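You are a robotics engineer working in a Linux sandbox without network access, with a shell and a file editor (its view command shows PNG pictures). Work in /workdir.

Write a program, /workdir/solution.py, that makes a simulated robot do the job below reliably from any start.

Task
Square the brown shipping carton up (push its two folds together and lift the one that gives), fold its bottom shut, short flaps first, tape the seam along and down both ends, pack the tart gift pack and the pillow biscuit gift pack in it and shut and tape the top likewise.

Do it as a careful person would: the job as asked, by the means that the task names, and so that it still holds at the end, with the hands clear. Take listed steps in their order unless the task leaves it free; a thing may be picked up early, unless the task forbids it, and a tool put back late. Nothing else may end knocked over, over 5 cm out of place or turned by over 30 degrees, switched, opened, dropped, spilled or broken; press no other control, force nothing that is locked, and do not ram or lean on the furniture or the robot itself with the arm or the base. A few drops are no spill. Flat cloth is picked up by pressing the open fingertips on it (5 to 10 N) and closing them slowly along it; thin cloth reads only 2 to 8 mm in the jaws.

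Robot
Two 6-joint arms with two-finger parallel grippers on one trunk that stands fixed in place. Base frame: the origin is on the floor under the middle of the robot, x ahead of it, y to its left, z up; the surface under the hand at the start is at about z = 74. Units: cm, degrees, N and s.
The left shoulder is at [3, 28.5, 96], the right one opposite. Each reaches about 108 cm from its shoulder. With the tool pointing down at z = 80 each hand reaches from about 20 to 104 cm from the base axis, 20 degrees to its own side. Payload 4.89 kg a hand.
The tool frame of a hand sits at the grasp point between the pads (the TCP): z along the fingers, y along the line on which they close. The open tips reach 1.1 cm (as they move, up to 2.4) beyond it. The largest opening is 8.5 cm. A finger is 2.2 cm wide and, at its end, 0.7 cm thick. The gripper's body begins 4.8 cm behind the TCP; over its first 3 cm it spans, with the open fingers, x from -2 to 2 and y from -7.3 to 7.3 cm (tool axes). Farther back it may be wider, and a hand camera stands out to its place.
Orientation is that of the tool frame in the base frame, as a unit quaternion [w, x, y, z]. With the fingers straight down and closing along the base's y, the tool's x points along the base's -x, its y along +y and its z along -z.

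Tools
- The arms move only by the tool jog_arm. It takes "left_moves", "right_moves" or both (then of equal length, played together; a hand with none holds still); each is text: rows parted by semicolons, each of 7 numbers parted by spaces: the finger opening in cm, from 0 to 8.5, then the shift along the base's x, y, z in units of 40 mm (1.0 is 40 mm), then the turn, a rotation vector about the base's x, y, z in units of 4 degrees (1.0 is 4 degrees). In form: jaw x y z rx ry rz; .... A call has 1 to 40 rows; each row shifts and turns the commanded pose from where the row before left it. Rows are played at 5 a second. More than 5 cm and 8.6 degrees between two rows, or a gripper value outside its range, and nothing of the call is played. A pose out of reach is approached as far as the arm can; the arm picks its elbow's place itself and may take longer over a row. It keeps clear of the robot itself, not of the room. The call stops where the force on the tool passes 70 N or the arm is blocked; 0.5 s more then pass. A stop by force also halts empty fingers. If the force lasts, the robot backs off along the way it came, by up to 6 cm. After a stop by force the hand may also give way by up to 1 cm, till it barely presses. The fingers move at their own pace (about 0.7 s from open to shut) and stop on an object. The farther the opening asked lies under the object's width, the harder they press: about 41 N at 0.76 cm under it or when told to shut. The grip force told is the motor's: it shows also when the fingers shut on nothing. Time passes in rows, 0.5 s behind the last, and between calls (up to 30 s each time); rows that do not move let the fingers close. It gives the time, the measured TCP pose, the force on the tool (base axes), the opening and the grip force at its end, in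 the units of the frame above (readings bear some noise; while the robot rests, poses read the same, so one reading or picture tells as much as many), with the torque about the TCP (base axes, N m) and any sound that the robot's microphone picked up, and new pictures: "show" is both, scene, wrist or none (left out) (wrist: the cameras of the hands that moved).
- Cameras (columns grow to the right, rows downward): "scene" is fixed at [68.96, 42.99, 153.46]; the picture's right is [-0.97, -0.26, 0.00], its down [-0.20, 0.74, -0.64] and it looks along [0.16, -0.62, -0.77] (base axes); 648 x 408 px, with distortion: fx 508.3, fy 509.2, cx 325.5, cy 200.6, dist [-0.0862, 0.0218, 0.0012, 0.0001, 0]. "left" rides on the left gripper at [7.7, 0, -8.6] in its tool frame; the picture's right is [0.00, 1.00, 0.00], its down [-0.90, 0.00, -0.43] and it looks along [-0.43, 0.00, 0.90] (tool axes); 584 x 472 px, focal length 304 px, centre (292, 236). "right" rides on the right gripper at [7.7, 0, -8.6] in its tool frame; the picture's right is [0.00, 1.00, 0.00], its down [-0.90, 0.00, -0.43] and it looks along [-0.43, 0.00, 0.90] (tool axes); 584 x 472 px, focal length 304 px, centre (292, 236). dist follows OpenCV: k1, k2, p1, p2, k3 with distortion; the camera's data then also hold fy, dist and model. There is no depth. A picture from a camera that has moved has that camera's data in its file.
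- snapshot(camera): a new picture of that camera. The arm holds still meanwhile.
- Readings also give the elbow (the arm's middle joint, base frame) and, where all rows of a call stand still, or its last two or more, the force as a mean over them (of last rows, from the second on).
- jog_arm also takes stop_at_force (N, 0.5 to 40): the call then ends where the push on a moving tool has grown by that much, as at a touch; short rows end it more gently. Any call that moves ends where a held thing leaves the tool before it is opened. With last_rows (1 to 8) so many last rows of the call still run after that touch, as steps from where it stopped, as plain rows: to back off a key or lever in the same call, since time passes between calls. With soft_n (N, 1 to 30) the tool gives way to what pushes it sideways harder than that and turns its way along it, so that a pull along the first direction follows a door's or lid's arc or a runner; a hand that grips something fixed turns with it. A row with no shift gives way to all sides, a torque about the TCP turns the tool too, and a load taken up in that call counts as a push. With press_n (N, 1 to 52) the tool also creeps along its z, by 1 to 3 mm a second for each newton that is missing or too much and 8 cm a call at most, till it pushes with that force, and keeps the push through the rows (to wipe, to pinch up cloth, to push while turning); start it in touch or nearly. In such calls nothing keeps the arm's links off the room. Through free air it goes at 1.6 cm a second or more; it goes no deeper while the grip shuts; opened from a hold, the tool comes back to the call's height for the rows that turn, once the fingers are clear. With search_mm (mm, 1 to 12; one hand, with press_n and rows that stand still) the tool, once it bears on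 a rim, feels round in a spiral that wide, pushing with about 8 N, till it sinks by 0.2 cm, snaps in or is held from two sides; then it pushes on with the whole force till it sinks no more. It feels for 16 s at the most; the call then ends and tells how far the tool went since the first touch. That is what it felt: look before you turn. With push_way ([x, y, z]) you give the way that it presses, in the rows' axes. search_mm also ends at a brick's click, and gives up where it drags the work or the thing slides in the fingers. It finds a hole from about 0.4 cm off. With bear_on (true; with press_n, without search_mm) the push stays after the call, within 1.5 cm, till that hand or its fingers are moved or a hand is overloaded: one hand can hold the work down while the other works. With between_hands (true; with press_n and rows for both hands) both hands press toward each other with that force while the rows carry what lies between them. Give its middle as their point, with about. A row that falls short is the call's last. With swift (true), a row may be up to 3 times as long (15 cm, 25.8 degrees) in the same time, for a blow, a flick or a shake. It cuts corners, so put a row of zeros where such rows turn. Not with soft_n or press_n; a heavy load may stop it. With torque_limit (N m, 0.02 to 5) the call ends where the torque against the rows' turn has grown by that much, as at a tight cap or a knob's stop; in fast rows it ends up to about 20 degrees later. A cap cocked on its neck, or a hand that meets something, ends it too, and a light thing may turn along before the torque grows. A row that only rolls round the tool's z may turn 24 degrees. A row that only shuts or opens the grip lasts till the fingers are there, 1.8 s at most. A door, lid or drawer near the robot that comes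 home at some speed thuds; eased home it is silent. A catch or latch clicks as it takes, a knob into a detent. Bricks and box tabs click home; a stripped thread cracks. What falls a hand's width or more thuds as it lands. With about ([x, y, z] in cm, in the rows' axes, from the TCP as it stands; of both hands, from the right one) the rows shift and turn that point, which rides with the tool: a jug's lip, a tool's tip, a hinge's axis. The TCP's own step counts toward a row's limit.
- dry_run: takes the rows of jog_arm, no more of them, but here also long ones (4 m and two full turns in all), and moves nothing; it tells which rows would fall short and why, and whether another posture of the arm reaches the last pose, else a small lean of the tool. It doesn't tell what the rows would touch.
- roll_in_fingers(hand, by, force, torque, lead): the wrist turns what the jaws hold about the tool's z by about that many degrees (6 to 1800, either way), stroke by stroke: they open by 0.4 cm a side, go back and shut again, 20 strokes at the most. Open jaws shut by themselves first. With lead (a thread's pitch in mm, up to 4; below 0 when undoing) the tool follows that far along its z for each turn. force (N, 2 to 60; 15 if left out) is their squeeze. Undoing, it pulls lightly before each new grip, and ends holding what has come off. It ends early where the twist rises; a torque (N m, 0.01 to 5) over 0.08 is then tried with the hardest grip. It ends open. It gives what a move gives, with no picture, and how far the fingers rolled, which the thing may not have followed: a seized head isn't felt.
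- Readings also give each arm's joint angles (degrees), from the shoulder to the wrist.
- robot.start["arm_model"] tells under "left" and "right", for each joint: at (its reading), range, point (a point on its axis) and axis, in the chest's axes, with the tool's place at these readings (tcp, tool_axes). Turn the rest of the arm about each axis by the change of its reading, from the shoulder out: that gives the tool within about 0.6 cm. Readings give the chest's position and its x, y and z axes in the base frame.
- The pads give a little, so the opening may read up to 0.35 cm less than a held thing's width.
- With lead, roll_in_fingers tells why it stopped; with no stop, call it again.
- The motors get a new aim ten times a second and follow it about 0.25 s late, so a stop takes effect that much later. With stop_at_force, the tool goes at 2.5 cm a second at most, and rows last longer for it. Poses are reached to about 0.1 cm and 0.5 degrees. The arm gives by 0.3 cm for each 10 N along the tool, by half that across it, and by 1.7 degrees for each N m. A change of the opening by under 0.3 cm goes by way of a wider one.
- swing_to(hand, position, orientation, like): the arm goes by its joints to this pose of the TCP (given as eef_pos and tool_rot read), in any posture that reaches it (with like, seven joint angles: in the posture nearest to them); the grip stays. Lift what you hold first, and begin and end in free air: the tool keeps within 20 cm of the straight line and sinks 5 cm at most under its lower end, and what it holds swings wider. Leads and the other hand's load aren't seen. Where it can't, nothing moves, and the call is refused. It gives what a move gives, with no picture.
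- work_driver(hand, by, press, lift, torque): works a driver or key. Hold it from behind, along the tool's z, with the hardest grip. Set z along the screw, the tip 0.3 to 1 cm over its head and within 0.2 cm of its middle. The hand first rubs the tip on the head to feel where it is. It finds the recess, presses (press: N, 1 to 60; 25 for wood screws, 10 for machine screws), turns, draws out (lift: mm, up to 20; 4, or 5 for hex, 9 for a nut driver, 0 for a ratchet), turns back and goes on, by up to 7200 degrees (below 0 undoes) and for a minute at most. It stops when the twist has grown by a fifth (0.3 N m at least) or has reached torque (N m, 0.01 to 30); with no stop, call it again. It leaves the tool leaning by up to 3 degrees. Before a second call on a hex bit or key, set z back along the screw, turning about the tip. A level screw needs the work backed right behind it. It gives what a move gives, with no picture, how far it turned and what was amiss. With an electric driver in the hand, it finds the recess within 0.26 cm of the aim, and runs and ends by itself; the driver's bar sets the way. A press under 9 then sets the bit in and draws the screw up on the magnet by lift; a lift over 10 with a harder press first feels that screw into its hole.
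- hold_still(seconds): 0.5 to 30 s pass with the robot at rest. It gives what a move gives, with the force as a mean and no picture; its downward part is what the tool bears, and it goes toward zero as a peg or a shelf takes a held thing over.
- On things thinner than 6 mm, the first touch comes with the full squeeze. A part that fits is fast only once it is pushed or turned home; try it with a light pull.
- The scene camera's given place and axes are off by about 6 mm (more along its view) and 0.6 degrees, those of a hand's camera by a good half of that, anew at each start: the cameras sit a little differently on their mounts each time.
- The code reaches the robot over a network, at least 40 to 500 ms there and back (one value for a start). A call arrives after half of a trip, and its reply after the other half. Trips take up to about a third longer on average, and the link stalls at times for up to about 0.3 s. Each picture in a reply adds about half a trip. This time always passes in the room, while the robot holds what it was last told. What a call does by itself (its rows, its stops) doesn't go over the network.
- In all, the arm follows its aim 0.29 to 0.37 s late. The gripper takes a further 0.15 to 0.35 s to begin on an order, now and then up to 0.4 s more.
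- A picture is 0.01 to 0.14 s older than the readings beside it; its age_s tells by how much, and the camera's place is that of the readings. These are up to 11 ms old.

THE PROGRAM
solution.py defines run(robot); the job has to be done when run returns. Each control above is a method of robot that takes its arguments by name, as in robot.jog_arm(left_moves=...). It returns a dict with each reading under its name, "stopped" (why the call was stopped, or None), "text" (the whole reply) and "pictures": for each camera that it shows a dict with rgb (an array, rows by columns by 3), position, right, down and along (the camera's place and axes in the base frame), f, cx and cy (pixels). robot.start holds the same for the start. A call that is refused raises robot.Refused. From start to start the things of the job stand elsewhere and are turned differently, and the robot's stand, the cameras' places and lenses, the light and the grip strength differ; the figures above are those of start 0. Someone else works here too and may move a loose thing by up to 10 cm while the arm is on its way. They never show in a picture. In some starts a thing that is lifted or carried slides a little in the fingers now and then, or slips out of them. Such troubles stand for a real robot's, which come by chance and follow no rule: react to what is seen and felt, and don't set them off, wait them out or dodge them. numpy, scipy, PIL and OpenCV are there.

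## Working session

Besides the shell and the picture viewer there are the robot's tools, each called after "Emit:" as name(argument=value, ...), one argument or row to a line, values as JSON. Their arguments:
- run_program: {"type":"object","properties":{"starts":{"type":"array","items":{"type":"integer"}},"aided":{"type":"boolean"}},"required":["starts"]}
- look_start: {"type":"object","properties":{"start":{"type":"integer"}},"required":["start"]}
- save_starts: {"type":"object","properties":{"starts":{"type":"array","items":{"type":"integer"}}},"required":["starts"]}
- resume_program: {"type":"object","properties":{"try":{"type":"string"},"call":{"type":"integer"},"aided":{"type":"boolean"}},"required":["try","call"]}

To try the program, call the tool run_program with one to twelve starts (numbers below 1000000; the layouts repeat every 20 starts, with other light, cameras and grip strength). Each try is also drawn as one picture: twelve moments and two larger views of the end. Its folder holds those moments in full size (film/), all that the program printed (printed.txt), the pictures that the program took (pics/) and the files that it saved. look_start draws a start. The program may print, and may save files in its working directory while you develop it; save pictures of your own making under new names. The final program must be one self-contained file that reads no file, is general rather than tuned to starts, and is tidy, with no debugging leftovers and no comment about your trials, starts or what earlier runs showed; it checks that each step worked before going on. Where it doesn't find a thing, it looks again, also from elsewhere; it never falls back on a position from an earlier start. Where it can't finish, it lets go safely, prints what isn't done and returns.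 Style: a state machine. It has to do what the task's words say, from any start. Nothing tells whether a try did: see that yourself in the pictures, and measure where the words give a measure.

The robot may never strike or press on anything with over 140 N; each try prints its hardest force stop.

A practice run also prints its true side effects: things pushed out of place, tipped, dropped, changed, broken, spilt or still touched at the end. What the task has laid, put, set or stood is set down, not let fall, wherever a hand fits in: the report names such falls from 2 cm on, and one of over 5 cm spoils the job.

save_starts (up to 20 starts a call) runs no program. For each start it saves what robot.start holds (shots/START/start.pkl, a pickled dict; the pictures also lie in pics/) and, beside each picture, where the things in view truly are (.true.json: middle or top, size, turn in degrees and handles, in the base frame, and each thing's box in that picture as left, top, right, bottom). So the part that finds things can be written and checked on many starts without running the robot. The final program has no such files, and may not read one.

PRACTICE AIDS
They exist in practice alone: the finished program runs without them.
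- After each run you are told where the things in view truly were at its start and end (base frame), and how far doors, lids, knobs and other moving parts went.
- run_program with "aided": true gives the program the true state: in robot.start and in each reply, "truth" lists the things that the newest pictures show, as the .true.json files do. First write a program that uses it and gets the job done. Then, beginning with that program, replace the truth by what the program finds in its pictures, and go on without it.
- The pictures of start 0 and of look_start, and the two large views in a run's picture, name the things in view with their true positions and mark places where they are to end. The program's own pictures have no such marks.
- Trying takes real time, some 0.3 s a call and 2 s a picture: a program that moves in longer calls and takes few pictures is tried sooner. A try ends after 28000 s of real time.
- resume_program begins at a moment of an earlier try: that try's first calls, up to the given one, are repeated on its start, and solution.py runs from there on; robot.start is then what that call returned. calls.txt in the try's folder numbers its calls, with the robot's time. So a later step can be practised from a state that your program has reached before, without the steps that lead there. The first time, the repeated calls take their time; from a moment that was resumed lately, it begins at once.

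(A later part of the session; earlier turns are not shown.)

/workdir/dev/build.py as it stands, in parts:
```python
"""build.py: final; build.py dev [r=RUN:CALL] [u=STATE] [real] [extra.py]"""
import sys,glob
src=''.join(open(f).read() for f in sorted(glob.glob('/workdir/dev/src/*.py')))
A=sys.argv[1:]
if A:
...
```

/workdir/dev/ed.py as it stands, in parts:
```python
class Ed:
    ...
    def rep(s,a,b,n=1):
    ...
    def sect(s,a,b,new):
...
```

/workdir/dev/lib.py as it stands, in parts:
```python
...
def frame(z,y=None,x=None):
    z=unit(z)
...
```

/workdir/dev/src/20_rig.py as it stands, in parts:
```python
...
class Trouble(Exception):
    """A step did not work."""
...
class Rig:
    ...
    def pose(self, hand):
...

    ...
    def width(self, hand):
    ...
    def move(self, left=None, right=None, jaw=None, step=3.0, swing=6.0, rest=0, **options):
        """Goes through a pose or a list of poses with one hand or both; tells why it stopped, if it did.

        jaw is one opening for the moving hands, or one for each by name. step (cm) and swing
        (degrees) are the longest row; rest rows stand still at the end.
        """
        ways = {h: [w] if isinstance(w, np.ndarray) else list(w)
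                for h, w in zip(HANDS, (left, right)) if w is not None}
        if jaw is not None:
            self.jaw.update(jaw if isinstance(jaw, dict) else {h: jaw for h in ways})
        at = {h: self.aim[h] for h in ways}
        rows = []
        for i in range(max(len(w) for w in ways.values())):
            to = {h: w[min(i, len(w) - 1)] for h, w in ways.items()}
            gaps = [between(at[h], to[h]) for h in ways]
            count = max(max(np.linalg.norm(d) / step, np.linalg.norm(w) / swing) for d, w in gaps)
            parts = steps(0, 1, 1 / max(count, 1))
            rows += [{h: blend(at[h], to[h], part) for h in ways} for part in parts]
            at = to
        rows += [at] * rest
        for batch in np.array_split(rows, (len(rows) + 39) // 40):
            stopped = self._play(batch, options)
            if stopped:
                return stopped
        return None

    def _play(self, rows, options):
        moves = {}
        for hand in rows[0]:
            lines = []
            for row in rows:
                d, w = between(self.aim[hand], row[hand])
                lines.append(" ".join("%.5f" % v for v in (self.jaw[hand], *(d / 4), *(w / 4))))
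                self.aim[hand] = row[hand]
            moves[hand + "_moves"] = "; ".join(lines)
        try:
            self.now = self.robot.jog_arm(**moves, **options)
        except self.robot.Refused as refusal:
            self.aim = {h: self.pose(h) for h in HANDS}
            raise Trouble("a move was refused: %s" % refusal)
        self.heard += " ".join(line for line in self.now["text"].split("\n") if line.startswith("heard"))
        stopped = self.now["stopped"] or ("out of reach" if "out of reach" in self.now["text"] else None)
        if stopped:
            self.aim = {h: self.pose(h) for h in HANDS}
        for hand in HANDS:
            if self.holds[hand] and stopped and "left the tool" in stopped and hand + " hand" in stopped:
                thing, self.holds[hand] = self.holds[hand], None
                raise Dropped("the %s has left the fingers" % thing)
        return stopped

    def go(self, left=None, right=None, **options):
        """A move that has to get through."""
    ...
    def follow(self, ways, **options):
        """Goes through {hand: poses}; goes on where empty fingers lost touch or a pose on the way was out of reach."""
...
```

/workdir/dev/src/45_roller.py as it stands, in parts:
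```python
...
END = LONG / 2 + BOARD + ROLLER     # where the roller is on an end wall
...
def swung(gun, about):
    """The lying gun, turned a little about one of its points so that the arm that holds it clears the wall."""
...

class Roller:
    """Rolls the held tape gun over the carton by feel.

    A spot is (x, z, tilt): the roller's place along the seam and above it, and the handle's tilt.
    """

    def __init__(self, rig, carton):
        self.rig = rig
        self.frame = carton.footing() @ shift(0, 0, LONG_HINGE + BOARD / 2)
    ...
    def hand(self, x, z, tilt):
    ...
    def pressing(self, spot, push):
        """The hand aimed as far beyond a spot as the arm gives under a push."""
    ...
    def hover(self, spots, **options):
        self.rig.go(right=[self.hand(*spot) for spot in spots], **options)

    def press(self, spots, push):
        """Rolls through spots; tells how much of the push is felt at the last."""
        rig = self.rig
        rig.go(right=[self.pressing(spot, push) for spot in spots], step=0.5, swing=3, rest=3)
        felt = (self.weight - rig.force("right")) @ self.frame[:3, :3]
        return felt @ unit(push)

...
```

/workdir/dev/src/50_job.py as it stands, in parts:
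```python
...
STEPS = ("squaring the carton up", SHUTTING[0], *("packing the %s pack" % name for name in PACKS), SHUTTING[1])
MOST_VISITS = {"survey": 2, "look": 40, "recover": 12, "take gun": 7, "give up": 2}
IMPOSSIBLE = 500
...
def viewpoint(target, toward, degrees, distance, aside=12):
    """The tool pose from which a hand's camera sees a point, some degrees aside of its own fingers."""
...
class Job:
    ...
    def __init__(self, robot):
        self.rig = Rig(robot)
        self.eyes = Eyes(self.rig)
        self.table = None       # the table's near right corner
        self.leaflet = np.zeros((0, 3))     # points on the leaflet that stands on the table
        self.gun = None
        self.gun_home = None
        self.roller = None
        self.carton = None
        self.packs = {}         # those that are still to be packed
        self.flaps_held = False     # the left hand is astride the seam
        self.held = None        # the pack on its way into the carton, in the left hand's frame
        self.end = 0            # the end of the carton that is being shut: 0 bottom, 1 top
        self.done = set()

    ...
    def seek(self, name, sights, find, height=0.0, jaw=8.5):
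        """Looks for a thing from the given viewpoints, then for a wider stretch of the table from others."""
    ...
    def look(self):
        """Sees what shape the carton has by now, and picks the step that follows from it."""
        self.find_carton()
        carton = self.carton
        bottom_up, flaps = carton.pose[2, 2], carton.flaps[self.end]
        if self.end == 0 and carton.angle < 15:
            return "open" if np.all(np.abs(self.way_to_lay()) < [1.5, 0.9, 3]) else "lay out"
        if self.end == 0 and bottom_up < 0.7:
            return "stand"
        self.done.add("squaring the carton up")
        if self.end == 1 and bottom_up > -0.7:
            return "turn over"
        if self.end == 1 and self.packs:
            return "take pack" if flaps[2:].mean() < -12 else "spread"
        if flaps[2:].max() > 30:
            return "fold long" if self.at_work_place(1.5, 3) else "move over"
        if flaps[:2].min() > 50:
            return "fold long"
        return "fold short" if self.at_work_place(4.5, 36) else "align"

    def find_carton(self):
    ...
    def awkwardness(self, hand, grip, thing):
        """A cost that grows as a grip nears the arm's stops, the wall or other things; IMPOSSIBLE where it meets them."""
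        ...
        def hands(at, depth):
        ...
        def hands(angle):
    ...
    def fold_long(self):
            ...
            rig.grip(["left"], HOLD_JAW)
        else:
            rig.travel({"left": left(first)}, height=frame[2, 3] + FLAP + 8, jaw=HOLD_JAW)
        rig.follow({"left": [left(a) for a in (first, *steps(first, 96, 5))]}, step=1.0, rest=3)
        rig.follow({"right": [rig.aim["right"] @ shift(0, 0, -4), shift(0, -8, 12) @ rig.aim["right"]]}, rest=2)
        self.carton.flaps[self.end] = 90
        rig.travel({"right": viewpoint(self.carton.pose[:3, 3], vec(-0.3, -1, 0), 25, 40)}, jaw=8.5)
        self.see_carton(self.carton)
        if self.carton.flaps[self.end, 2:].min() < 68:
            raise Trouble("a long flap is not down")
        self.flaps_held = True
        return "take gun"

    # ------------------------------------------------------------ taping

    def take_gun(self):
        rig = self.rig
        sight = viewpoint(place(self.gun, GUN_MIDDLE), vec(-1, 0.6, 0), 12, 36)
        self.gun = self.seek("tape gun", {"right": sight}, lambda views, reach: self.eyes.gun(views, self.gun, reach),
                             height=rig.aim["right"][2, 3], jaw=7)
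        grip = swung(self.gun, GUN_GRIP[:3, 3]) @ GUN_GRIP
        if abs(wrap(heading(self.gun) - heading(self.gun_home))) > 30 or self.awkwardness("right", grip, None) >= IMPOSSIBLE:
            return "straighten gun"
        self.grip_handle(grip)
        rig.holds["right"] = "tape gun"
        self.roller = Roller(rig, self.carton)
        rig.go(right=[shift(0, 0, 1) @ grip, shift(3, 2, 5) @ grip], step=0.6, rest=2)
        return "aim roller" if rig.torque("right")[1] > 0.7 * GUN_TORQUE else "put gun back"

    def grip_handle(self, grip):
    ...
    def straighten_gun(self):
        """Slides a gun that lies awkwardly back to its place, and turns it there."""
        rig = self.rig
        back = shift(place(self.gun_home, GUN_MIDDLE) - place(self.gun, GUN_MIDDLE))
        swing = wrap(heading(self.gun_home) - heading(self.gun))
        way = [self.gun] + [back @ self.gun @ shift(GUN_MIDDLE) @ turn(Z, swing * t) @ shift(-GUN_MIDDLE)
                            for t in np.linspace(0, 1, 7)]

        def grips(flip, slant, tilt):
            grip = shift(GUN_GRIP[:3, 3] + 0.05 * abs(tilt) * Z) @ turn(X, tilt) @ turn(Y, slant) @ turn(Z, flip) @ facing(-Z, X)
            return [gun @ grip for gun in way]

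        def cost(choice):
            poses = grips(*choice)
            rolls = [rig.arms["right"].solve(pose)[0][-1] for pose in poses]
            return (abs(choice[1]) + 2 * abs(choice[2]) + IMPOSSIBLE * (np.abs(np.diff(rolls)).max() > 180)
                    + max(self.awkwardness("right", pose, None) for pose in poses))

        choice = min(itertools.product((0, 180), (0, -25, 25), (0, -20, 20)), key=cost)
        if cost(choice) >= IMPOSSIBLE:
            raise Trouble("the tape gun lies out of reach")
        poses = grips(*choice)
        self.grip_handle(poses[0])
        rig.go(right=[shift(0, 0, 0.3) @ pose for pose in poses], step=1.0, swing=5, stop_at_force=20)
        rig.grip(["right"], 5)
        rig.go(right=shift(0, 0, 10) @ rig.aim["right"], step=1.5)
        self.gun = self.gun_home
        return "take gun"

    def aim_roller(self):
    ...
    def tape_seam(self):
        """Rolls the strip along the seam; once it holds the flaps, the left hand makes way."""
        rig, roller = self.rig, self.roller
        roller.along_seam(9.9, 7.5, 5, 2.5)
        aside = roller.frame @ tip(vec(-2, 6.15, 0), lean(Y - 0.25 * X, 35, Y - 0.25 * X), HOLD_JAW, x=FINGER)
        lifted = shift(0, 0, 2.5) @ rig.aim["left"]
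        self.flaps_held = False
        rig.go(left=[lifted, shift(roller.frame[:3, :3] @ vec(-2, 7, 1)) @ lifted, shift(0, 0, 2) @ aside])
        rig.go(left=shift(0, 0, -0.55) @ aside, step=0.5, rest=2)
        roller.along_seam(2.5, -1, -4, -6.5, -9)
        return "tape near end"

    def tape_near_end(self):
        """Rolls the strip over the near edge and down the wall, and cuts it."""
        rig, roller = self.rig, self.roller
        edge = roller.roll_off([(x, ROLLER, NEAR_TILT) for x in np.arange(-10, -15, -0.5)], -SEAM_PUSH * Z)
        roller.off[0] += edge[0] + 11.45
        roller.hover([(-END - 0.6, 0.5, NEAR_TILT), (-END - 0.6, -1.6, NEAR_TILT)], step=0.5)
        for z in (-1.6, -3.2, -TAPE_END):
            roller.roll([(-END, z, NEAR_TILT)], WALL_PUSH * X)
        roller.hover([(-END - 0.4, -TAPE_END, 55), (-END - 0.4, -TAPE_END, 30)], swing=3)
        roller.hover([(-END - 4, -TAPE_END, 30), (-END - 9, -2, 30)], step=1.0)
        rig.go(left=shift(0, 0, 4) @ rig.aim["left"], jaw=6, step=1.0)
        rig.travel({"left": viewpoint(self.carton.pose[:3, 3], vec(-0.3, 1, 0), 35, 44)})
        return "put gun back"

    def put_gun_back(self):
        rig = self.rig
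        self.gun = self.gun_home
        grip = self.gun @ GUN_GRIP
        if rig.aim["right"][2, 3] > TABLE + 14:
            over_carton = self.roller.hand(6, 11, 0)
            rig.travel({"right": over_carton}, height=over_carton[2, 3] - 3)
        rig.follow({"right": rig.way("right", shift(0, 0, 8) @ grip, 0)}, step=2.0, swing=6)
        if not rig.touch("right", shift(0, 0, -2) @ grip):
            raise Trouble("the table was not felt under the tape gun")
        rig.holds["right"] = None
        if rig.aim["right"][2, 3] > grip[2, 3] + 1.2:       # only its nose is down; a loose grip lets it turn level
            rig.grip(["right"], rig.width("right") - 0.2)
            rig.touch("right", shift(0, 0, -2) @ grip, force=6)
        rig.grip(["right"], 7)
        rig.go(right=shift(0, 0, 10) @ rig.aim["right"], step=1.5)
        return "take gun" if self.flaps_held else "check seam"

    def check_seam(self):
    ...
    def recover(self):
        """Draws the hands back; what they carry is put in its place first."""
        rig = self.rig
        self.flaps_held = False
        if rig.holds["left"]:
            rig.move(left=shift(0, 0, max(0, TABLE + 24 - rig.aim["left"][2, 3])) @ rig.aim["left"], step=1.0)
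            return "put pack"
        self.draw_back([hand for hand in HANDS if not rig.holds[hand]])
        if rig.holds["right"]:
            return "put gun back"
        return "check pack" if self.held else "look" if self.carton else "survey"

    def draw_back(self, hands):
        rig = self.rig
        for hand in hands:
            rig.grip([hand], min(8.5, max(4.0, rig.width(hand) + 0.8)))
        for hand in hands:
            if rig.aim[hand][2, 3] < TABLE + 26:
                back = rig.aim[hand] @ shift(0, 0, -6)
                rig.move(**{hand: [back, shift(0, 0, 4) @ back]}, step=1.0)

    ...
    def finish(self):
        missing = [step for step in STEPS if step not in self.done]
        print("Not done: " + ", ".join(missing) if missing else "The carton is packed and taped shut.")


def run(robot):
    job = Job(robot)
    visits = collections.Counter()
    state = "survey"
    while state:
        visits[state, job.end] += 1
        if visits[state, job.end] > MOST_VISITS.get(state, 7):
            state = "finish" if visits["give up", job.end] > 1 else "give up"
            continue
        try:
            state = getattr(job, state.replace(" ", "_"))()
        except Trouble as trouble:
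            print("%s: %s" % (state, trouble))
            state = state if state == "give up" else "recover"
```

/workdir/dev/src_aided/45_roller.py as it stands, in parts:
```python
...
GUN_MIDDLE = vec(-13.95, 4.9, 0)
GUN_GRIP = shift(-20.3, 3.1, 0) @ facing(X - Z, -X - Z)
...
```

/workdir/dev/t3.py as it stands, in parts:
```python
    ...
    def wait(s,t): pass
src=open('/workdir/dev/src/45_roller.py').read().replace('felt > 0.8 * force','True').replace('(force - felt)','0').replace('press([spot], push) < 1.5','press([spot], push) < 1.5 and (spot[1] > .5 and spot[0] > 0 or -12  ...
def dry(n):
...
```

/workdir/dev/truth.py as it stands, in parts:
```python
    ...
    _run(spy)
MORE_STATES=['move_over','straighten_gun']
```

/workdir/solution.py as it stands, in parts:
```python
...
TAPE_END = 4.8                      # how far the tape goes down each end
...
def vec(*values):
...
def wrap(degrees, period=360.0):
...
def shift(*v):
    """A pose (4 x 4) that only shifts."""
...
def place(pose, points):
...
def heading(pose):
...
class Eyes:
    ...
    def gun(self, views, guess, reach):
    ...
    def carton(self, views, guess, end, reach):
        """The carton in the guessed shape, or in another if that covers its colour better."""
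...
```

```bash
cd /workdir/dev; cat ed.py; cat > e43.py <<'EOF'
from ed import Ed
e=Ed('20_rig.py')
e.rep('''            self.jaw.update(jaw if isinstance(jaw, dict) else {h: jaw for h in ways})
''','''            self.jaw.update(dict.fromkeys(ways, float(np.clip(jaw, 0, 8.5))))
''')
e.rep('''        jaw is one opening for the moving hands, or one for each by name. step (cm) and swing
        (degrees) are the longest row; rest rows stand still at the end.
''','''        jaw is the opening of the moving hands. step (cm) and swing (degrees) are the longest row;
        rest rows stand still at the end.
''')
e.rep('''            if self.holds[hand] and stopped and "left the tool" in stopped and hand + " hand" in stopped:
''','''            told = stopped and "left the tool" in stopped and hand + " hand" in stopped
            if self.holds[hand] and (told or self.width(hand) < self.jaw[hand] + 0.4):
''')
e=Ed('45_roller.py')
e.rep('''        self.rig.go(right=[self.hand(*spot) for spot in spots], **options)''','''        self.rig.follow({"right": [self.hand(*spot) for spot in spots]}, **options)''')
e.rep('''        rig.go(right=[self.pressing(spot, push) for spot in spots], step=0.5, swing=3, rest=3)''','''        rig.follow({"right": [self.pressing(spot, push) for spot in spots]}, step=0.5, swing=3, rest=3)''')
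e=Ed('50_job.py')
e.rep('''        rig.go(left=[lifted, shift(roller.frame[:3, :3] @ vec(-2, 7, 1)) @ lifted, shift(0, 0, 2) @ aside])''',
'''        rig.follow({"left": [lifted, shift(roller.frame[:3, :3] @ vec(-2, 7, 1)) @ lifted, shift(0, 0, 2) @ aside]})''')
e.rep('''        self.flaps_held = False     # the left hand is astride the seam
''','''        self.flaps_held = False     # the left hand is astride the seam
        self.gun_out = False        # the gun was taken and has not been seen in its place since
        self.taped = False          # a strip was laid and has not been looked at since
''')
e.rep('''        if self.end == 0 and carton.angle < 15:
''','''        if self.taped:
            return "check seam"
        if self.end == 0 and carton.angle < 15:
''')
e.rep('''        if self.carton.flaps[self.end, 2:].min() < 68:
            raise Trouble("a long flap is not down")
        self.flaps_held = True
        return "take gun"
''','''        if self.carton.flaps[self.end, 2:].min() < 60:
            raise Trouble("a long flap is not down")
        self.flaps_held = True
        return "find gun"
''')
e.sect('''    def take_gun(self):''','''        rig.holds["right"] = "tape gun"''','''    def find_gun(self):
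        """Sees whether the gun lies ready to be taken, or back in its place after use."""
        sight = viewpoint(place(self.gun, GUN_MIDDLE), vec(-1, 0.6, 0), 12, 36)
        self.gun = self.seek("tape gun", {"right": sight}, lambda views, reach: self.eyes.gun(views, self.gun, reach),
                             height=self.rig.aim["right"][2, 3], jaw=7)
        astray = np.linalg.norm(place(self.gun, GUN_MIDDLE) - place(self.gun_home, GUN_MIDDLE))
        turned = abs(wrap(heading(self.gun) - heading(self.gun_home)))
        if self.flaps_held:
            ready = turned < 30 and self.awkwardness("right", taping_grip(self.gun), None) < IMPOSSIBLE
            return "take gun" if ready else "straighten gun"
        self.gun_out = astray > 3.5 or turned > 15
        return "straighten gun" if self.gun_out else "look"

    def take_gun(self):
        rig = self.rig
        grip = taping_grip(self.gun)
        self.grip_handle(grip)
        self.gun_out = True
''')
e.rep('''        self.gun = self.gun_home
        return "take gun"
''','''        self.gun = self.gun_home
        return "find gun"
''')
e.rep('''        roller.hover([(-END - 4, -TAPE_END, 30), (-END - 9, -2, 30)], step=1.0)
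''','''        self.taped = True
        roller.hover([(-END - 4, -TAPE_END, 30), (-END - 9, -2, 30)], step=1.0)
''')
e.rep('''        return "take gun" if self.flaps_held else "check seam"
''','''        return "find gun"
''')
e.rep('''        self.find_carton()
        if abs(self.carton.pose[2, 2]) < 0.7 or self.carton.flaps[self.end, 2:].min() < 68:
''','''        self.taped = False
        if abs(self.carton.pose[2, 2]) < 0.7 or self.carton.flaps[self.end, 2:].min() < 60:
''')
e.rep('''        if rig.holds["right"]:
            return "put gun back"
''','''        if self.gun_out:
            return "put gun back" if rig.holds["right"] else "find gun"
''')
e.rep('''"take gun": 7, ''','''"find gun": 12, ''')
e.rep('''        missing = [step for step in STEPS if step not in self.done]
''','''        missing = [step for step in STEPS if step not in self.done] + ["putting the tape gun back"] * self.gun_out
''')
e.rep('''        except Trouble as trouble:''','''        except (Trouble, np.linalg.LinAlgError) as trouble:''')
e.rep('''self.gun_out = astray > 3.5 or turned > 15''','''self.gun_out = bool(astray > 3.5 or turned > 15)''')
e.rep('''rig.grip([hand], min(8.5, max(4.0, rig.width(hand) + 0.8)))''','''rig.grip([hand], max(4.0, rig.width(hand) + 0.8))''')
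e=Ed('45_roller.py')
e.rep('''class Roller:''','''def taping_grip(gun):
    return swung(gun, GUN_GRIP[:3, 3]) @ GUN_GRIP


class Roller:''')
EOF
python3 e43.py; sed -i "s/MORE_STATES=\['move_over','straighten_gun'\]/MORE_STATES=['move_over','straighten_gun','find_gun']/" truth.py; grep -n "jaw={" src/*.py; sed -n '/def find_gun/,/def grip_handle/p' src/50_job.py; python3 build.py dev m=8; python3 -m py_compile ../solution.py
```

```text
class Ed:
    def __init__(s,f): s.f='/workdir/dev/src/'+f; s.s=open(s.f).read()
    def rep(s,a,b,n=1):
        assert s.s.count(a)==n,(a,s.s.count(a)); s.s=s.s.replace(a,b); s.save(); return s
    def sect(s,a,b,new):
        i=s.s.index(a); j=s.s.index(b,i) if b else len(s.s); s.s=s.s[:i]+new+s.s[j:]; s.save(); return s
    def save(s): open(s.f,'w').write(s.s)
    def find_gun(self):
        """Sees whether the gun lies ready to be taken, or back in its place after use."""
        sight = viewpoint(place(self.gun, GUN_MIDDLE), vec(-1, 0.6, 0), 12, 36)
        self.gun = self.seek("tape gun", {"right": sight}, lambda views, reach: self.eyes.gun(views, self.gun, reach),
                             height=self.rig.aim["right"][2, 3], jaw=7)
        astray = np.linalg.norm(place(self.gun, GUN_MIDDLE) - place(self.gun_home, GUN_MIDDLE))
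        turned = abs(wrap(heading(self.gun) - heading(self.gun_home)))
        if self.flaps_held:
            ready = turned < 30 and self.awkwardness("right", taping_grip(self.gun), None) < IMPOSSIBLE
            return "take gun" if ready else "straighten gun"
        self.gun_out = bool(astray > 3.5 or turned > 15)
        return "straighten gun" if self.gun_out else "look"

    def take_gun(self):
        rig = self.rig
        grip = taping_grip(self.gun)
        self.grip_handle(grip)
        self.gun_out = True
        rig.holds["right"] = "tape gun"
        self.roller = Roller(rig, self.carton)
        rig.go(right=[shift(0, 0, 1) @ grip, shift(3, 2, 5) @ grip], step=0.6, rest=2)
        return "aim roller" if rig.torque("right")[1] > 0.7 * GUN_TORQUE else "put gun back"

    def grip_handle(self, grip):
```

Emit:
run_program(
  starts=[75,76,77,78,79,80,81,82,83,84,85,86],
  aided=true,
)

```text
start 75: the program ran to its end; ended at 922 s after 316 calls; force stops 0; side effects: none; picture: runs/043_start75/film.png
truly, at the start (base frame, cm): brown shipping carton middle [63.1, -1.3, 74.2], turned -87.0 degrees; tart gift pack middle [71.2, 16.2, 75.9], turned -14.0 degrees; brown shipping carton inside top [58.7, -1.5, 81.3], turned -87.0 degrees; pillow biscuit gift pack middle [86.6, 9.4, 75.9], turned 25.0 degrees; brown shipping carton back bottom flap middle [55.3, -15.7, 75.1], turned to 0.0 degrees (shut 90.0, open 0.0); brown shipping carton back wall middle [63.9, -15.3, 75.1], turned to 178.0 degrees (shut 90.0, open 0.0); brown shipping carton back top flap middle [72.5, -14.8, 75.1], turned to 0.0 degrees (shut 90.0, open 0.0); brown shipping carton left wall middle [63.0, 1.7, 74.8], turned to 2.0 degrees (shut 90.0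, open 0.0); brown shipping carton left bottom flap middle [54.8, 1.3, 74.8], turned to 0.0 degrees (shut 90.0, open 0.0); brown shipping carton left top flap middle [71.2, 2.1, 74.8], turned to 0.0 degrees (shut 90.0, open 0.0); brown shipping carton front bottom flap middle [54.5, -1.8, 74.2], turned to 0.0 degrees (shut 90.0, open 0.0); blue tape gun middle [69.3, -39.5, 76.9], turned 2.0 degrees; brown shipping carton front top flap middle [71.8, -0.8, 74.2], turned to 0.0 degrees (shut 90.0, open 0.0)
truly, at the end (base frame, cm): brown shipping carton middle [63.6, -13.5, 79.2], turned 155.0 degrees; brown shipping carton left top flap middle [72.5, -9.7, 83.9], turned to 90.0 degrees (shut 90.0, open 0.0); brown shipping carton left wall middle [75.8, -11.2, 79.2], turned to 89.6 degrees (shut 90.0, open 0.0); brown shipping carton right top flap middle [60.5, -4.2, 83.9], turned to 90.0 degrees (shut 90.0, open 0.0); brown shipping carton front top flap middle [65.1, -10.2, 84.3], turned to 90.3 degrees (shut 90.0, open 0.0); brown shipping carton back top flap middle [68.0, -3.6, 84.3], turned to 90.3 degrees (shut 90.0, open 0.0); brown shipping carton right wall middle [57.3, -2.7, 79.2], turned to 89.6 degrees (shut 90.0, open 0.0); brown shipping carton back wall middle [69.5, -0.4, 79.2], turned to 90.4 degrees (shut 90.0, open 0.0); blue tape gun middle [69.6, -39.6, 76.9], turned -8.0 degrees; carton leaflet middle [106.3, -12.5, 87.3], turned -89.0 degrees
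truly, parts that move: brown shipping carton back bottom flap turns from 90 (shut) to 0 (open) degrees: 0 at the start, -1.5 to 90.3 on the way, 90 at the end; brown shipping carton back wall turns from 90 (shut) to 0 (open) degrees: 178 at the start, 45 to 178 on the way, 90.4 at the end; brown shipping carton back top flap turns from 90 (shut) to 0 (open) degrees: 0 at the start, -53 to 90.3 on the way, 90.3 at the end; brown shipping carton left wall turns from 90 (shut) to 0 (open) degrees: 2 at the start, 2 to 135 on the way, 89.6 at the end; brown shipping carton left bottom flap turns from 90 (shut) to 0 (open) degrees: 0 at the start, -26.9 to 143.7 on the way, 89.7 at the end; brown shipping carton left top flap turns from 90 (shut) to 0 (open) degrees: 0 at the start, 0 to 136.1 on the way, 90 at the end; brown shipping carton front bottom flap turns from 90 (shut) to 0 (open) degrees: 0 at the start, -1.5 to 90.3 on the way, 90 at the end; brown shipping carton front top flap turns from 90 (shut) to 0 (open) degrees: 0 at the start, -53.3 to 90.3 on the way, 90.3 at the end
  !123  heard: snap
  !203 stopped in row 8 (left hand): the held thing left the tool; the commanded pose is now the measured one 
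@203 put pack: the pillow pack has left the fingers
@209 check pack: the pillow pack does not show in the carton
  !301  heard: snap
The carton is packed and taped shut.

start 76: the program ran to its end; ended at 861 s after 305 calls; force stops 0; side effects: none; picture: runs/043_start76/film.png
truly, at the start (base frame, cm): brown shipping carton middle [74.9, -10.6, 74.2], turned -96.0 degrees; tart gift pack middle [69.6, 9.6, 75.9], turned 93.0 degrees; brown shipping carton inside top [70.4, -10.1, 81.3], turned -96.0 degrees; pillow biscuit gift pack middle [92.8, 10.7, 75.9], turned 161.0 degrees; brown shipping carton back bottom flap middle [64.8, -23.6, 75.1], turned to 0.0 degrees (shut 90.0, open 0.0); brown shipping carton back wall middle [73.4, -24.5, 75.1], turned to 178.0 degrees (shut 90.0, open 0.0); brown shipping carton front bottom flap middle [66.3, -9.7, 74.2], turned to 0.0 degrees (shut 90.0, open 0.0); brown shipping carton left bottom flap middle [67.0, -6.7, 74.8], turned to 0.0 degrees (shut 90.0, open 0.0); brown shipping carton back top flap middle [82.0, -25.4, 75.1], turned to 0.0 degrees (shut 90.0, open 0.0); blue tape gun middle [79.4, -44.5, 76.9], turned 2.0 degrees; brown shipping carton left wall middle [75.2, -7.6, 74.8], turned to 2.0 degrees (shut 90.0, open 0.0); brown shipping carton left top flap middle [83.4, -8.4, 74.8], turned to 0.0 degrees (shut 90.0, open 0.0); brown shipping carton front top flap middle [83.4, -11.4, 74.2], turned to 0.0 degrees (shut 90.0, open 0.0)
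truly, at the end (base frame, cm): brown shipping carton middle [69.0, -18.4, 79.2], turned 150.0 degrees; brown shipping carton left top flap middle [78.3, -15.4, 83.9], turned to 90.0 degrees (shut 90.0, open 0.0); brown shipping carton left wall middle [81.4, -17.2, 79.2], turned to 89.3 degrees (shut 90.0, open 0.0); brown shipping carton right top flap middle [66.8, -8.8, 83.9], turned to 90.0 degrees (shut 90.0, open 0.0); brown shipping carton front top flap middle [70.8, -15.3, 84.3], turned to 90.3 degrees (shut 90.0, open 0.0); brown shipping carton back top flap middle [74.3, -8.9, 84.3], turned to 90.3 degrees (shut 90.0, open 0.0); brown shipping carton right wall middle [63.7, -7.0, 79.2], turned to 89.3 degrees (shut 90.0, open 0.0); blue tape gun middle [78.9, -44.9, 76.9], turned -8.0 degrees; brown shipping carton back wall middle [76.1, -5.8, 79.2], turned to 90.7 degrees (shut 90.0, open 0.0); carton leaflet middle [115.0, -25.0, 87.3], turned -99.0 degrees
truly, parts that move: brown shipping carton back bottom flap turns from 90 (shut) to 0 (open) degrees: 0 at the start, 0 to 90.3 on the way, 90 at the end; brown shipping carton back wall turns from 90 (shut) to 0 (open) degrees: 178 at the start, 45 to 178 on the way, 90.7 at the end; brown shipping carton front bottom flap turns from 90 (shut) to 0 (open) degrees: 0 at the start, 0 to 90.3 on the way, 90 at the end; brown shipping carton left bottom flap turns from 90 (shut) to 0 (open) degrees: 0 at the start, -27.1 to 143.2 on the way, 89.7 at the end; brown shipping carton back top flap turns from 90 (shut) to 0 (open) degrees: 0 at the start, -54.5 to 90.3 on the way, 90.3 at the end; brown shipping carton left wall turns from 90 (shut) to 0 (open) degrees: 2 at the start, 2 to 135 on the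 way, 89.3 at the end; brown shipping carton left top flap turns from 90 (shut) to 0 (open) degrees: 0 at the start, 0 to 136.9 on the way, 90 at the end; brown shipping carton front top flap turns from 90 (shut) to 0 (open) degrees: 0 at the start, -53.8 to 90.3 on the way, 90.3 at the end
  !131  heard: snap
  !290  heard: snap
The carton is packed and taped shut.

start 77: the program ran to its end; ended at 808 s after 291 calls; force stops 0; side effects: none; picture: runs/043_start77/film.png
truly, at the start (base frame, cm): brown shipping carton middle [74.7, -17.0, 74.2], turned -77.0 degrees; tart gift pack middle [67.9, 3.3, 75.9], turned -22.0 degrees; brown shipping carton inside top [70.3, -18.0, 81.3], turned -77.0 degrees; pillow biscuit gift pack middle [86.9, 3.2, 75.9], turned 105.0 degrees; brown shipping carton back bottom flap middle [69.5, -32.6, 75.1], turned to 0.0 degrees (shut 90.0, open 0.0); brown shipping carton back wall middle [77.9, -30.6, 75.1], turned to 178.0 degrees (shut 90.0, open 0.0); blue tape gun middle [74.3, -49.5, 76.9], turned 2.0 degrees; brown shipping carton back top flap middle [86.3, -28.7, 75.1], turned to 0.0 degrees (shut 90.0, open 0.0); brown shipping carton front bottom flap middle [66.3, -19.0, 74.2], turned to 0.0 degrees (shut 90.0, open 0.0); brown shipping carton left bottom flap middle [65.9, -16.0, 74.8], turned to 0.0 degrees (shut 90.0, open 0.0); brown shipping carton left wall middle [74.0, -14.1, 74.8], turned to 2.0 degrees (shut 90.0, open 0.0); brown shipping carton front top flap middle [83.1, -15.0, 74.2], turned to 0.0 degrees (shut 90.0, open 0.0); brown shipping carton left top flap middle [82.0, -12.2, 74.8], turned to 0.0 degrees (shut 90.0, open 0.0)
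truly, at the end (base frame, cm): brown shipping carton middle [64.5, -23.2, 79.2], turned 150.0 degrees; brown shipping carton left top flap middle [73.7, -20.2, 83.9], turned to 89.9 degrees (shut 90.0, open 0.0); brown shipping carton left wall middle [76.9, -21.9, 79.2], turned to 89.4 degrees (shut 90.0, open 0.0); brown shipping carton right top flap middle [62.3, -13.6, 83.9], turned to 89.9 degrees (shut 90.0, open 0.0); brown shipping carton front top flap middle [66.3, -20.1, 84.3], turned to 90.3 degrees (shut 90.0, open 0.0); brown shipping carton back top flap middle [69.7, -13.7, 84.3], turned to 90.3 degrees (shut 90.0, open 0.0); brown shipping carton right wall middle [59.1, -11.8, 79.2], turned to 89.4 degrees (shut 90.0, open 0.0); blue tape gun middle [74.3, -49.9, 76.9], turned -8.0 degrees; brown shipping carton back wall middle [71.5, -10.6, 79.2], turned to 90.6 degrees (shut 90.0, open 0.0); carton leaflet middle [113.0, -13.7, 87.3], turned -85.0 degrees
truly, parts that move: brown shipping carton back bottom flap turns from 90 (shut) to 0 (open) degrees: 0 at the start, -0.1 to 90.3 on the way, 90 at the end; brown shipping carton back wall turns from 90 (shut) to 0 (open) degrees: 178 at the start, 45 to 178 on the way, 90.6 at the end; brown shipping carton back top flap turns from 90 (shut) to 0 (open) degrees: 0 at the start, -54.2 to 90.3 on the way, 90.3 at the end; brown shipping carton front bottom flap turns from 90 (shut) to 0 (open) degrees: 0 at the start, 0 to 90.3 on the way, 90 at the end; brown shipping carton left bottom flap turns from 90 (shut) to 0 (open) degrees: 0 at the start, -27.1 to 143 on the way, 89.7 at the end; brown shipping carton left wall turns from 90 (shut) to 0 (open) degrees: 2 at the start, 2 to 135 on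 the way, 89.4 at the end; brown shipping carton front top flap turns from 90 (shut) to 0 (open) degrees: 0 at the start, -54.4 to 90.3 on the way, 90.3 at the end; brown shipping carton left top flap turns from 90 (shut) to 0 (open) degrees: 0 at the start, 0 to 135.8 on the way, 89.9 at the end
  !121  heard: snap
  !276  heard: snap
The carton is packed and taped shut.

start 78: the program ran to its end; ended at 851 s after 297 calls; force stops 0; side effects: none; picture: runs/043_start78/film.png
truly, at the start (base frame, cm): brown shipping carton middle [72.3, -9.5, 74.2], turned -92.0 degrees; tart gift pack middle [61.7, 8.8, 75.9], turned -37.0 degrees; brown shipping carton inside top [67.8, -9.3, 81.3], turned -92.0 degrees; pillow biscuit gift pack middle [86.9, 8.5, 75.9], turned 117.0 degrees; brown shipping carton back bottom flap middle [63.3, -23.2, 75.1], turned to 0.0 degrees (shut 90.0, open 0.0); brown shipping carton back wall middle [71.9, -23.4, 75.1], turned to 178.0 degrees (shut 90.0, open 0.0); blue tape gun middle [69.3, -44.5, 76.9], turned 2.0 degrees; brown shipping carton left bottom flap middle [64.1, -6.2, 74.8], turned to 0.0 degrees (shut 90.0, open 0.0); brown shipping carton front bottom flap middle [63.7, -9.2, 74.2], turned to 0.0 degrees (shut 90.0, open 0.0); brown shipping carton back top flap middle [80.5, -23.7, 75.1], turned to 0.0 degrees (shut 90.0, open 0.0); brown shipping carton left wall middle [72.4, -6.5, 74.8], turned to 2.0 degrees (shut 90.0, open 0.0); brown shipping carton left top flap middle [80.6, -6.7, 74.8], turned to 0.0 degrees (shut 90.0, open 0.0); brown shipping carton front top flap middle [80.9, -9.7, 74.2], turned to 0.0 degrees (shut 90.0, open 0.0)
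truly, at the end (base frame, cm): brown shipping carton middle [64.2, -18.8, 79.2], turned 155.0 degrees; brown shipping carton left top flap middle [73.2, -15.2, 83.9], turned to 89.9 degrees (shut 90.0, open 0.0); brown shipping carton left wall middle [76.4, -16.6, 79.2], turned to 89.3 degrees (shut 90.0, open 0.0); brown shipping carton right top flap middle [61.3, -9.4, 83.9], turned to 89.9 degrees (shut 90.0, open 0.0); carton leaflet middle [100.3, -22.6, 87.3], turned -95.0 degrees; brown shipping carton front top flap middle [65.7, -15.6, 84.3], turned to 90.2 degrees (shut 90.0, open 0.0); brown shipping carton back top flap middle [68.7, -9.0, 84.3], turned to 90.2 degrees (shut 90.0, open 0.0); brown shipping carton right wall middle [58.0, -7.9, 79.2], turned to 89.3 degrees (shut 90.0, open 0.0); brown shipping carton back wall middle [70.2, -5.8, 79.2], turned to 90.7 degrees (shut 90.0, open 0.0); blue tape gun middle [69.0, -44.3, 76.9], turned -8.0 degrees
truly, parts that move: brown shipping carton back bottom flap turns from 90 (shut) to 0 (open) degrees: 0 at the start, -0.1 to 90.3 on the way, 90 at the end; brown shipping carton back wall turns from 90 (shut) to 0 (open) degrees: 178 at the start, 45 to 178 on the way, 90.7 at the end; brown shipping carton left bottom flap turns from 90 (shut) to 0 (open) degrees: 0 at the start, -27.2 to 144.1 on the way, 89.7 at the end; brown shipping carton front bottom flap turns from 90 (shut) to 0 (open) degrees: 0 at the start, 0 to 90.3 on the way, 90 at the end; brown shipping carton back top flap turns from 90 (shut) to 0 (open) degrees: 0 at the start, -55.4 to 90.3 on the way, 90.2 at the end; brown shipping carton left wall turns from 90 (shut) to 0 (open) degrees: 2 at the start, 2 to 135 on the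 way, 89.3 at the end; brown shipping carton left top flap turns from 90 (shut) to 0 (open) degrees: 0 at the start, 0 to 136.3 on the way, 89.9 at the end; brown shipping carton front top flap turns from 90 (shut) to 0 (open) degrees: 0 at the start, -54 to 90.3 on the way, 90.2 at the end
  !124  heard: snap
  !282  heard: snap
The carton is packed and taped shut.

start 79: the program ran to its end; ended at 878 s after 305 calls; force stops 0; side effects: none; picture: runs/043_start79/film.png
truly, at the start (base frame, cm): brown shipping carton middle [76.4, -8.3, 74.2], turned -91.0 degrees; tart gift pack middle [73.0, 10.5, 75.9], turned 12.0 degrees; brown shipping carton inside top [72.0, -8.2, 81.3], turned -91.0 degrees; pillow biscuit gift pack middle [91.5, 10.1, 75.9], turned 178.0 degrees; brown shipping carton back bottom flap middle [67.5, -22.1, 75.1], turned to 0.0 degrees (shut 90.0, open 0.0); brown shipping carton back wall middle [76.1, -22.3, 75.1], turned to 178.0 degrees (shut 90.0, open 0.0); brown shipping carton front bottom flap middle [67.8, -8.2, 74.2], turned to 0.0 degrees (shut 90.0, open 0.0); blue tape gun middle [74.3, -44.5, 76.9], turned 2.0 degrees; brown shipping carton left bottom flap middle [68.3, -5.1, 74.8], turned to 0.0 degrees (shut 90.0, open 0.0); brown shipping carton back top flap middle [84.7, -22.5, 75.1], turned to 0.0 degrees (shut 90.0, open 0.0); brown shipping carton left wall middle [76.5, -5.3, 74.8], turned to 2.0 degrees (shut 90.0, open 0.0); brown shipping carton front top flap middle [85.1, -8.5, 74.2], turned to 0.0 degrees (shut 90.0, open 0.0); brown shipping carton left top flap middle [84.7, -5.5, 74.8], turned to 0.0 degrees (shut 90.0, open 0.0)
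truly, at the end (base frame, cm): brown shipping carton middle [65.2, -18.5, 79.2], turned 152.0 degrees; brown shipping carton left top flap middle [74.3, -15.2, 83.9], turned to 90.0 degrees (shut 90.0, open 0.0); brown shipping carton left wall middle [77.5, -16.8, 79.2], turned to 89.4 degrees (shut 90.0, open 0.0); brown shipping carton right top flap middle [62.6, -9.0, 83.9], turned to 90.0 degrees (shut 90.0, open 0.0); brown shipping carton front top flap middle [66.9, -15.4, 84.3], turned to 90.3 degrees (shut 90.0, open 0.0); brown shipping carton back top flap middle [70.1, -8.9, 84.3], turned to 90.3 degrees (shut 90.0, open 0.0); brown shipping carton right wall middle [59.5, -7.4, 79.2], turned to 89.4 degrees (shut 90.0, open 0.0); blue tape gun middle [74.5, -44.5, 76.9], turned -8.0 degrees; brown shipping carton back wall middle [71.8, -5.7, 79.2], turned to 90.6 degrees (shut 90.0, open 0.0); carton leaflet middle [111.5, -10.5, 87.3], turned -94.0 degrees
truly, parts that move: brown shipping carton back bottom flap turns from 90 (shut) to 0 (open) degrees: 0 at the start, 0 to 90.3 on the way, 90 at the end; brown shipping carton back wall turns from 90 (shut) to 0 (open) degrees: 178 at the start, 45 to 178 on the way, 90.6 at the end; brown shipping carton front bottom flap turns from 90 (shut) to 0 (open) degrees: 0 at the start, 0 to 90.3 on the way, 90 at the end; brown shipping carton left bottom flap turns from 90 (shut) to 0 (open) degrees: 0 at the start, -26.7 to 142.4 on the way, 89.7 at the end; brown shipping carton back top flap turns from 90 (shut) to 0 (open) degrees: 0 at the start, -52.5 to 90.3 on the way, 90.3 at the end; brown shipping carton left wall turns from 90 (shut) to 0 (open) degrees: 2 at the start, 2 to 135 on the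 way, 89.4 at the end; brown shipping carton front top flap turns from 90 (shut) to 0 (open) degrees: 0 at the start, -55 to 90.3 on the way, 90.3 at the end; brown shipping carton left top flap turns from 90 (shut) to 0 (open) degrees: 0 at the start, 0 to 135.8 on the way, 90 at the end
  !123  heard: snap
?186 carton None sup [0.72 0.72 0.11 0.14 0.15 0.2 ]  13s
@186 put pack: the carton is not where it should be
?191 carton None sup [0.71 0.71 0.15 0.15 0.12 0.17]  13s
@191 put pack: the carton is not where it should be
  !289  heard: snap
The carton is packed and taped shut.

start 80: the program ran to its end; ended at 897 s after 324 calls; force stops 0; side effects: none; picture: runs/043_start80/film.png
truly, at the start (base frame, cm): brown shipping carton middle [89.2, -16.5, 74.2], turned -124.0 degrees; tart gift pack middle [71.5, 0.3, 75.9], turned 172.0 degrees; brown shipping carton inside top [85.5, -14.0, 81.3], turned -124.0 degrees; pillow biscuit gift pack middle [93.7, 0.8, 75.9], turned -11.0 degrees; brown shipping carton right bottom flap middle [72.9, -26.0, 74.4], turned to -0.0 degrees (shut 90.0, open 0.0); brown shipping carton back bottom flap middle [74.2, -23.3, 75.1], turned to 0.0 degrees (shut 90.0, open 0.0); brown shipping carton right wall middle [79.7, -30.6, 74.4], turned to 2.0 degrees (shut 90.0, open 0.0); brown shipping carton back wall middle [81.4, -28.1, 75.1], turned to 178.0 degrees (shut 90.0, open 0.0); blue tape gun middle [79.4, -49.5, 76.9], turned 2.0 degrees; brown shipping carton back top flap middle [88.6, -32.9, 75.1], turned to 0.0 degrees (shut 90.0, open 0.0); brown shipping carton front bottom flap middle [82.1, -11.7, 74.2], turned to 0.0 degrees (shut 90.0, open 0.0); brown shipping carton left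 bottom flap middle [84.1, -9.4, 74.8], turned to 0.0 degrees (shut 90.0, open 0.0)
truly, at the end (base frame, cm): brown shipping carton middle [69.0, -22.9, 79.2], turned 148.0 degrees; brown shipping carton left top flap middle [78.4, -20.3, 83.9], turned to 89.9 degrees (shut 90.0, open 0.0); brown shipping carton left wall middle [81.4, -22.1, 79.2], turned to 89.4 degrees (shut 90.0, open 0.0); brown shipping carton right top flap middle [67.1, -13.3, 83.9], turned to 89.9 degrees (shut 90.0, open 0.0); brown shipping carton front top flap middle [70.9, -19.9, 84.3], turned to 90.3 degrees (shut 90.0, open 0.0); brown shipping carton back top flap middle [74.6, -13.7, 84.3], turned to 90.3 degrees (shut 90.0, open 0.0); brown shipping carton right wall middle [64.1, -11.4, 79.2], turned to 89.4 degrees (shut 90.0, open 0.0); blue tape gun middle [79.5, -50.4, 76.9], turned -8.0 degrees; brown shipping carton back wall middle [76.5, -10.6, 79.2], turned to 90.6 degrees (shut 90.0, open 0.0); carton leaflet middle [115.2, -21.4, 87.3], turned -98.0 degrees
truly, parts that move: brown shipping carton right bottom flap turns from 90 (shut) to 0 (open) degrees: -0 at the start, -2.6 to 140 on the way, 89.7 at the end; brown shipping carton back bottom flap turns from 90 (shut) to 0 (open) degrees: 0 at the start, -0.4 to 90.3 on the way, 90 at the end; brown shipping carton right wall turns from 90 (shut) to 0 (open) degrees: 2 at the start, 2 to 135 on the way, 89.4 at the end; brown shipping carton back wall turns from 90 (shut) to 0 (open) degrees: 178 at the start, 45 to 178 on the way, 90.6 at the end; brown shipping carton back top flap turns from 90 (shut) to 0 (open) degrees: 0 at the start, -54.5 to 90.3 on the way, 90.3 at the end; brown shipping carton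 front bottom flap turns from 90 (shut) to 0 (open) degrees: 0 at the start, 0 to 90.3 on the way, 90 at the end; brown shipping carton left bottom flap turns from 90 (shut) to 0 (open) degrees: 0 at the start, -27 to 143.1 on the way, 89.8 at the end; brown shipping carton left wall turns from 90 (shut) to 0 (open) degrees: 2 at the start, 2 to 135 on the way, 89.4 at the end
  !127  heard: snap
?160 fit_carton K[ 68.6 -17.   84.7] y84 z0.00 a87 [[90, 90, 90, 90], [0, 0, 0, 0]] sup [0.88] err [0.  0.3 0.3] 3.1 a-0 f-1 1s
@204 take pack: the pillow pack is not in the fingers
@217 take pack: the pillow pack is not in the fingers
  !308  heard: snap
The carton is packed and taped shut.

start 81: the program ran to its end; ended at 898 s after 299 calls; force stops 0; side effects: none; picture: runs/043_start81/film.png
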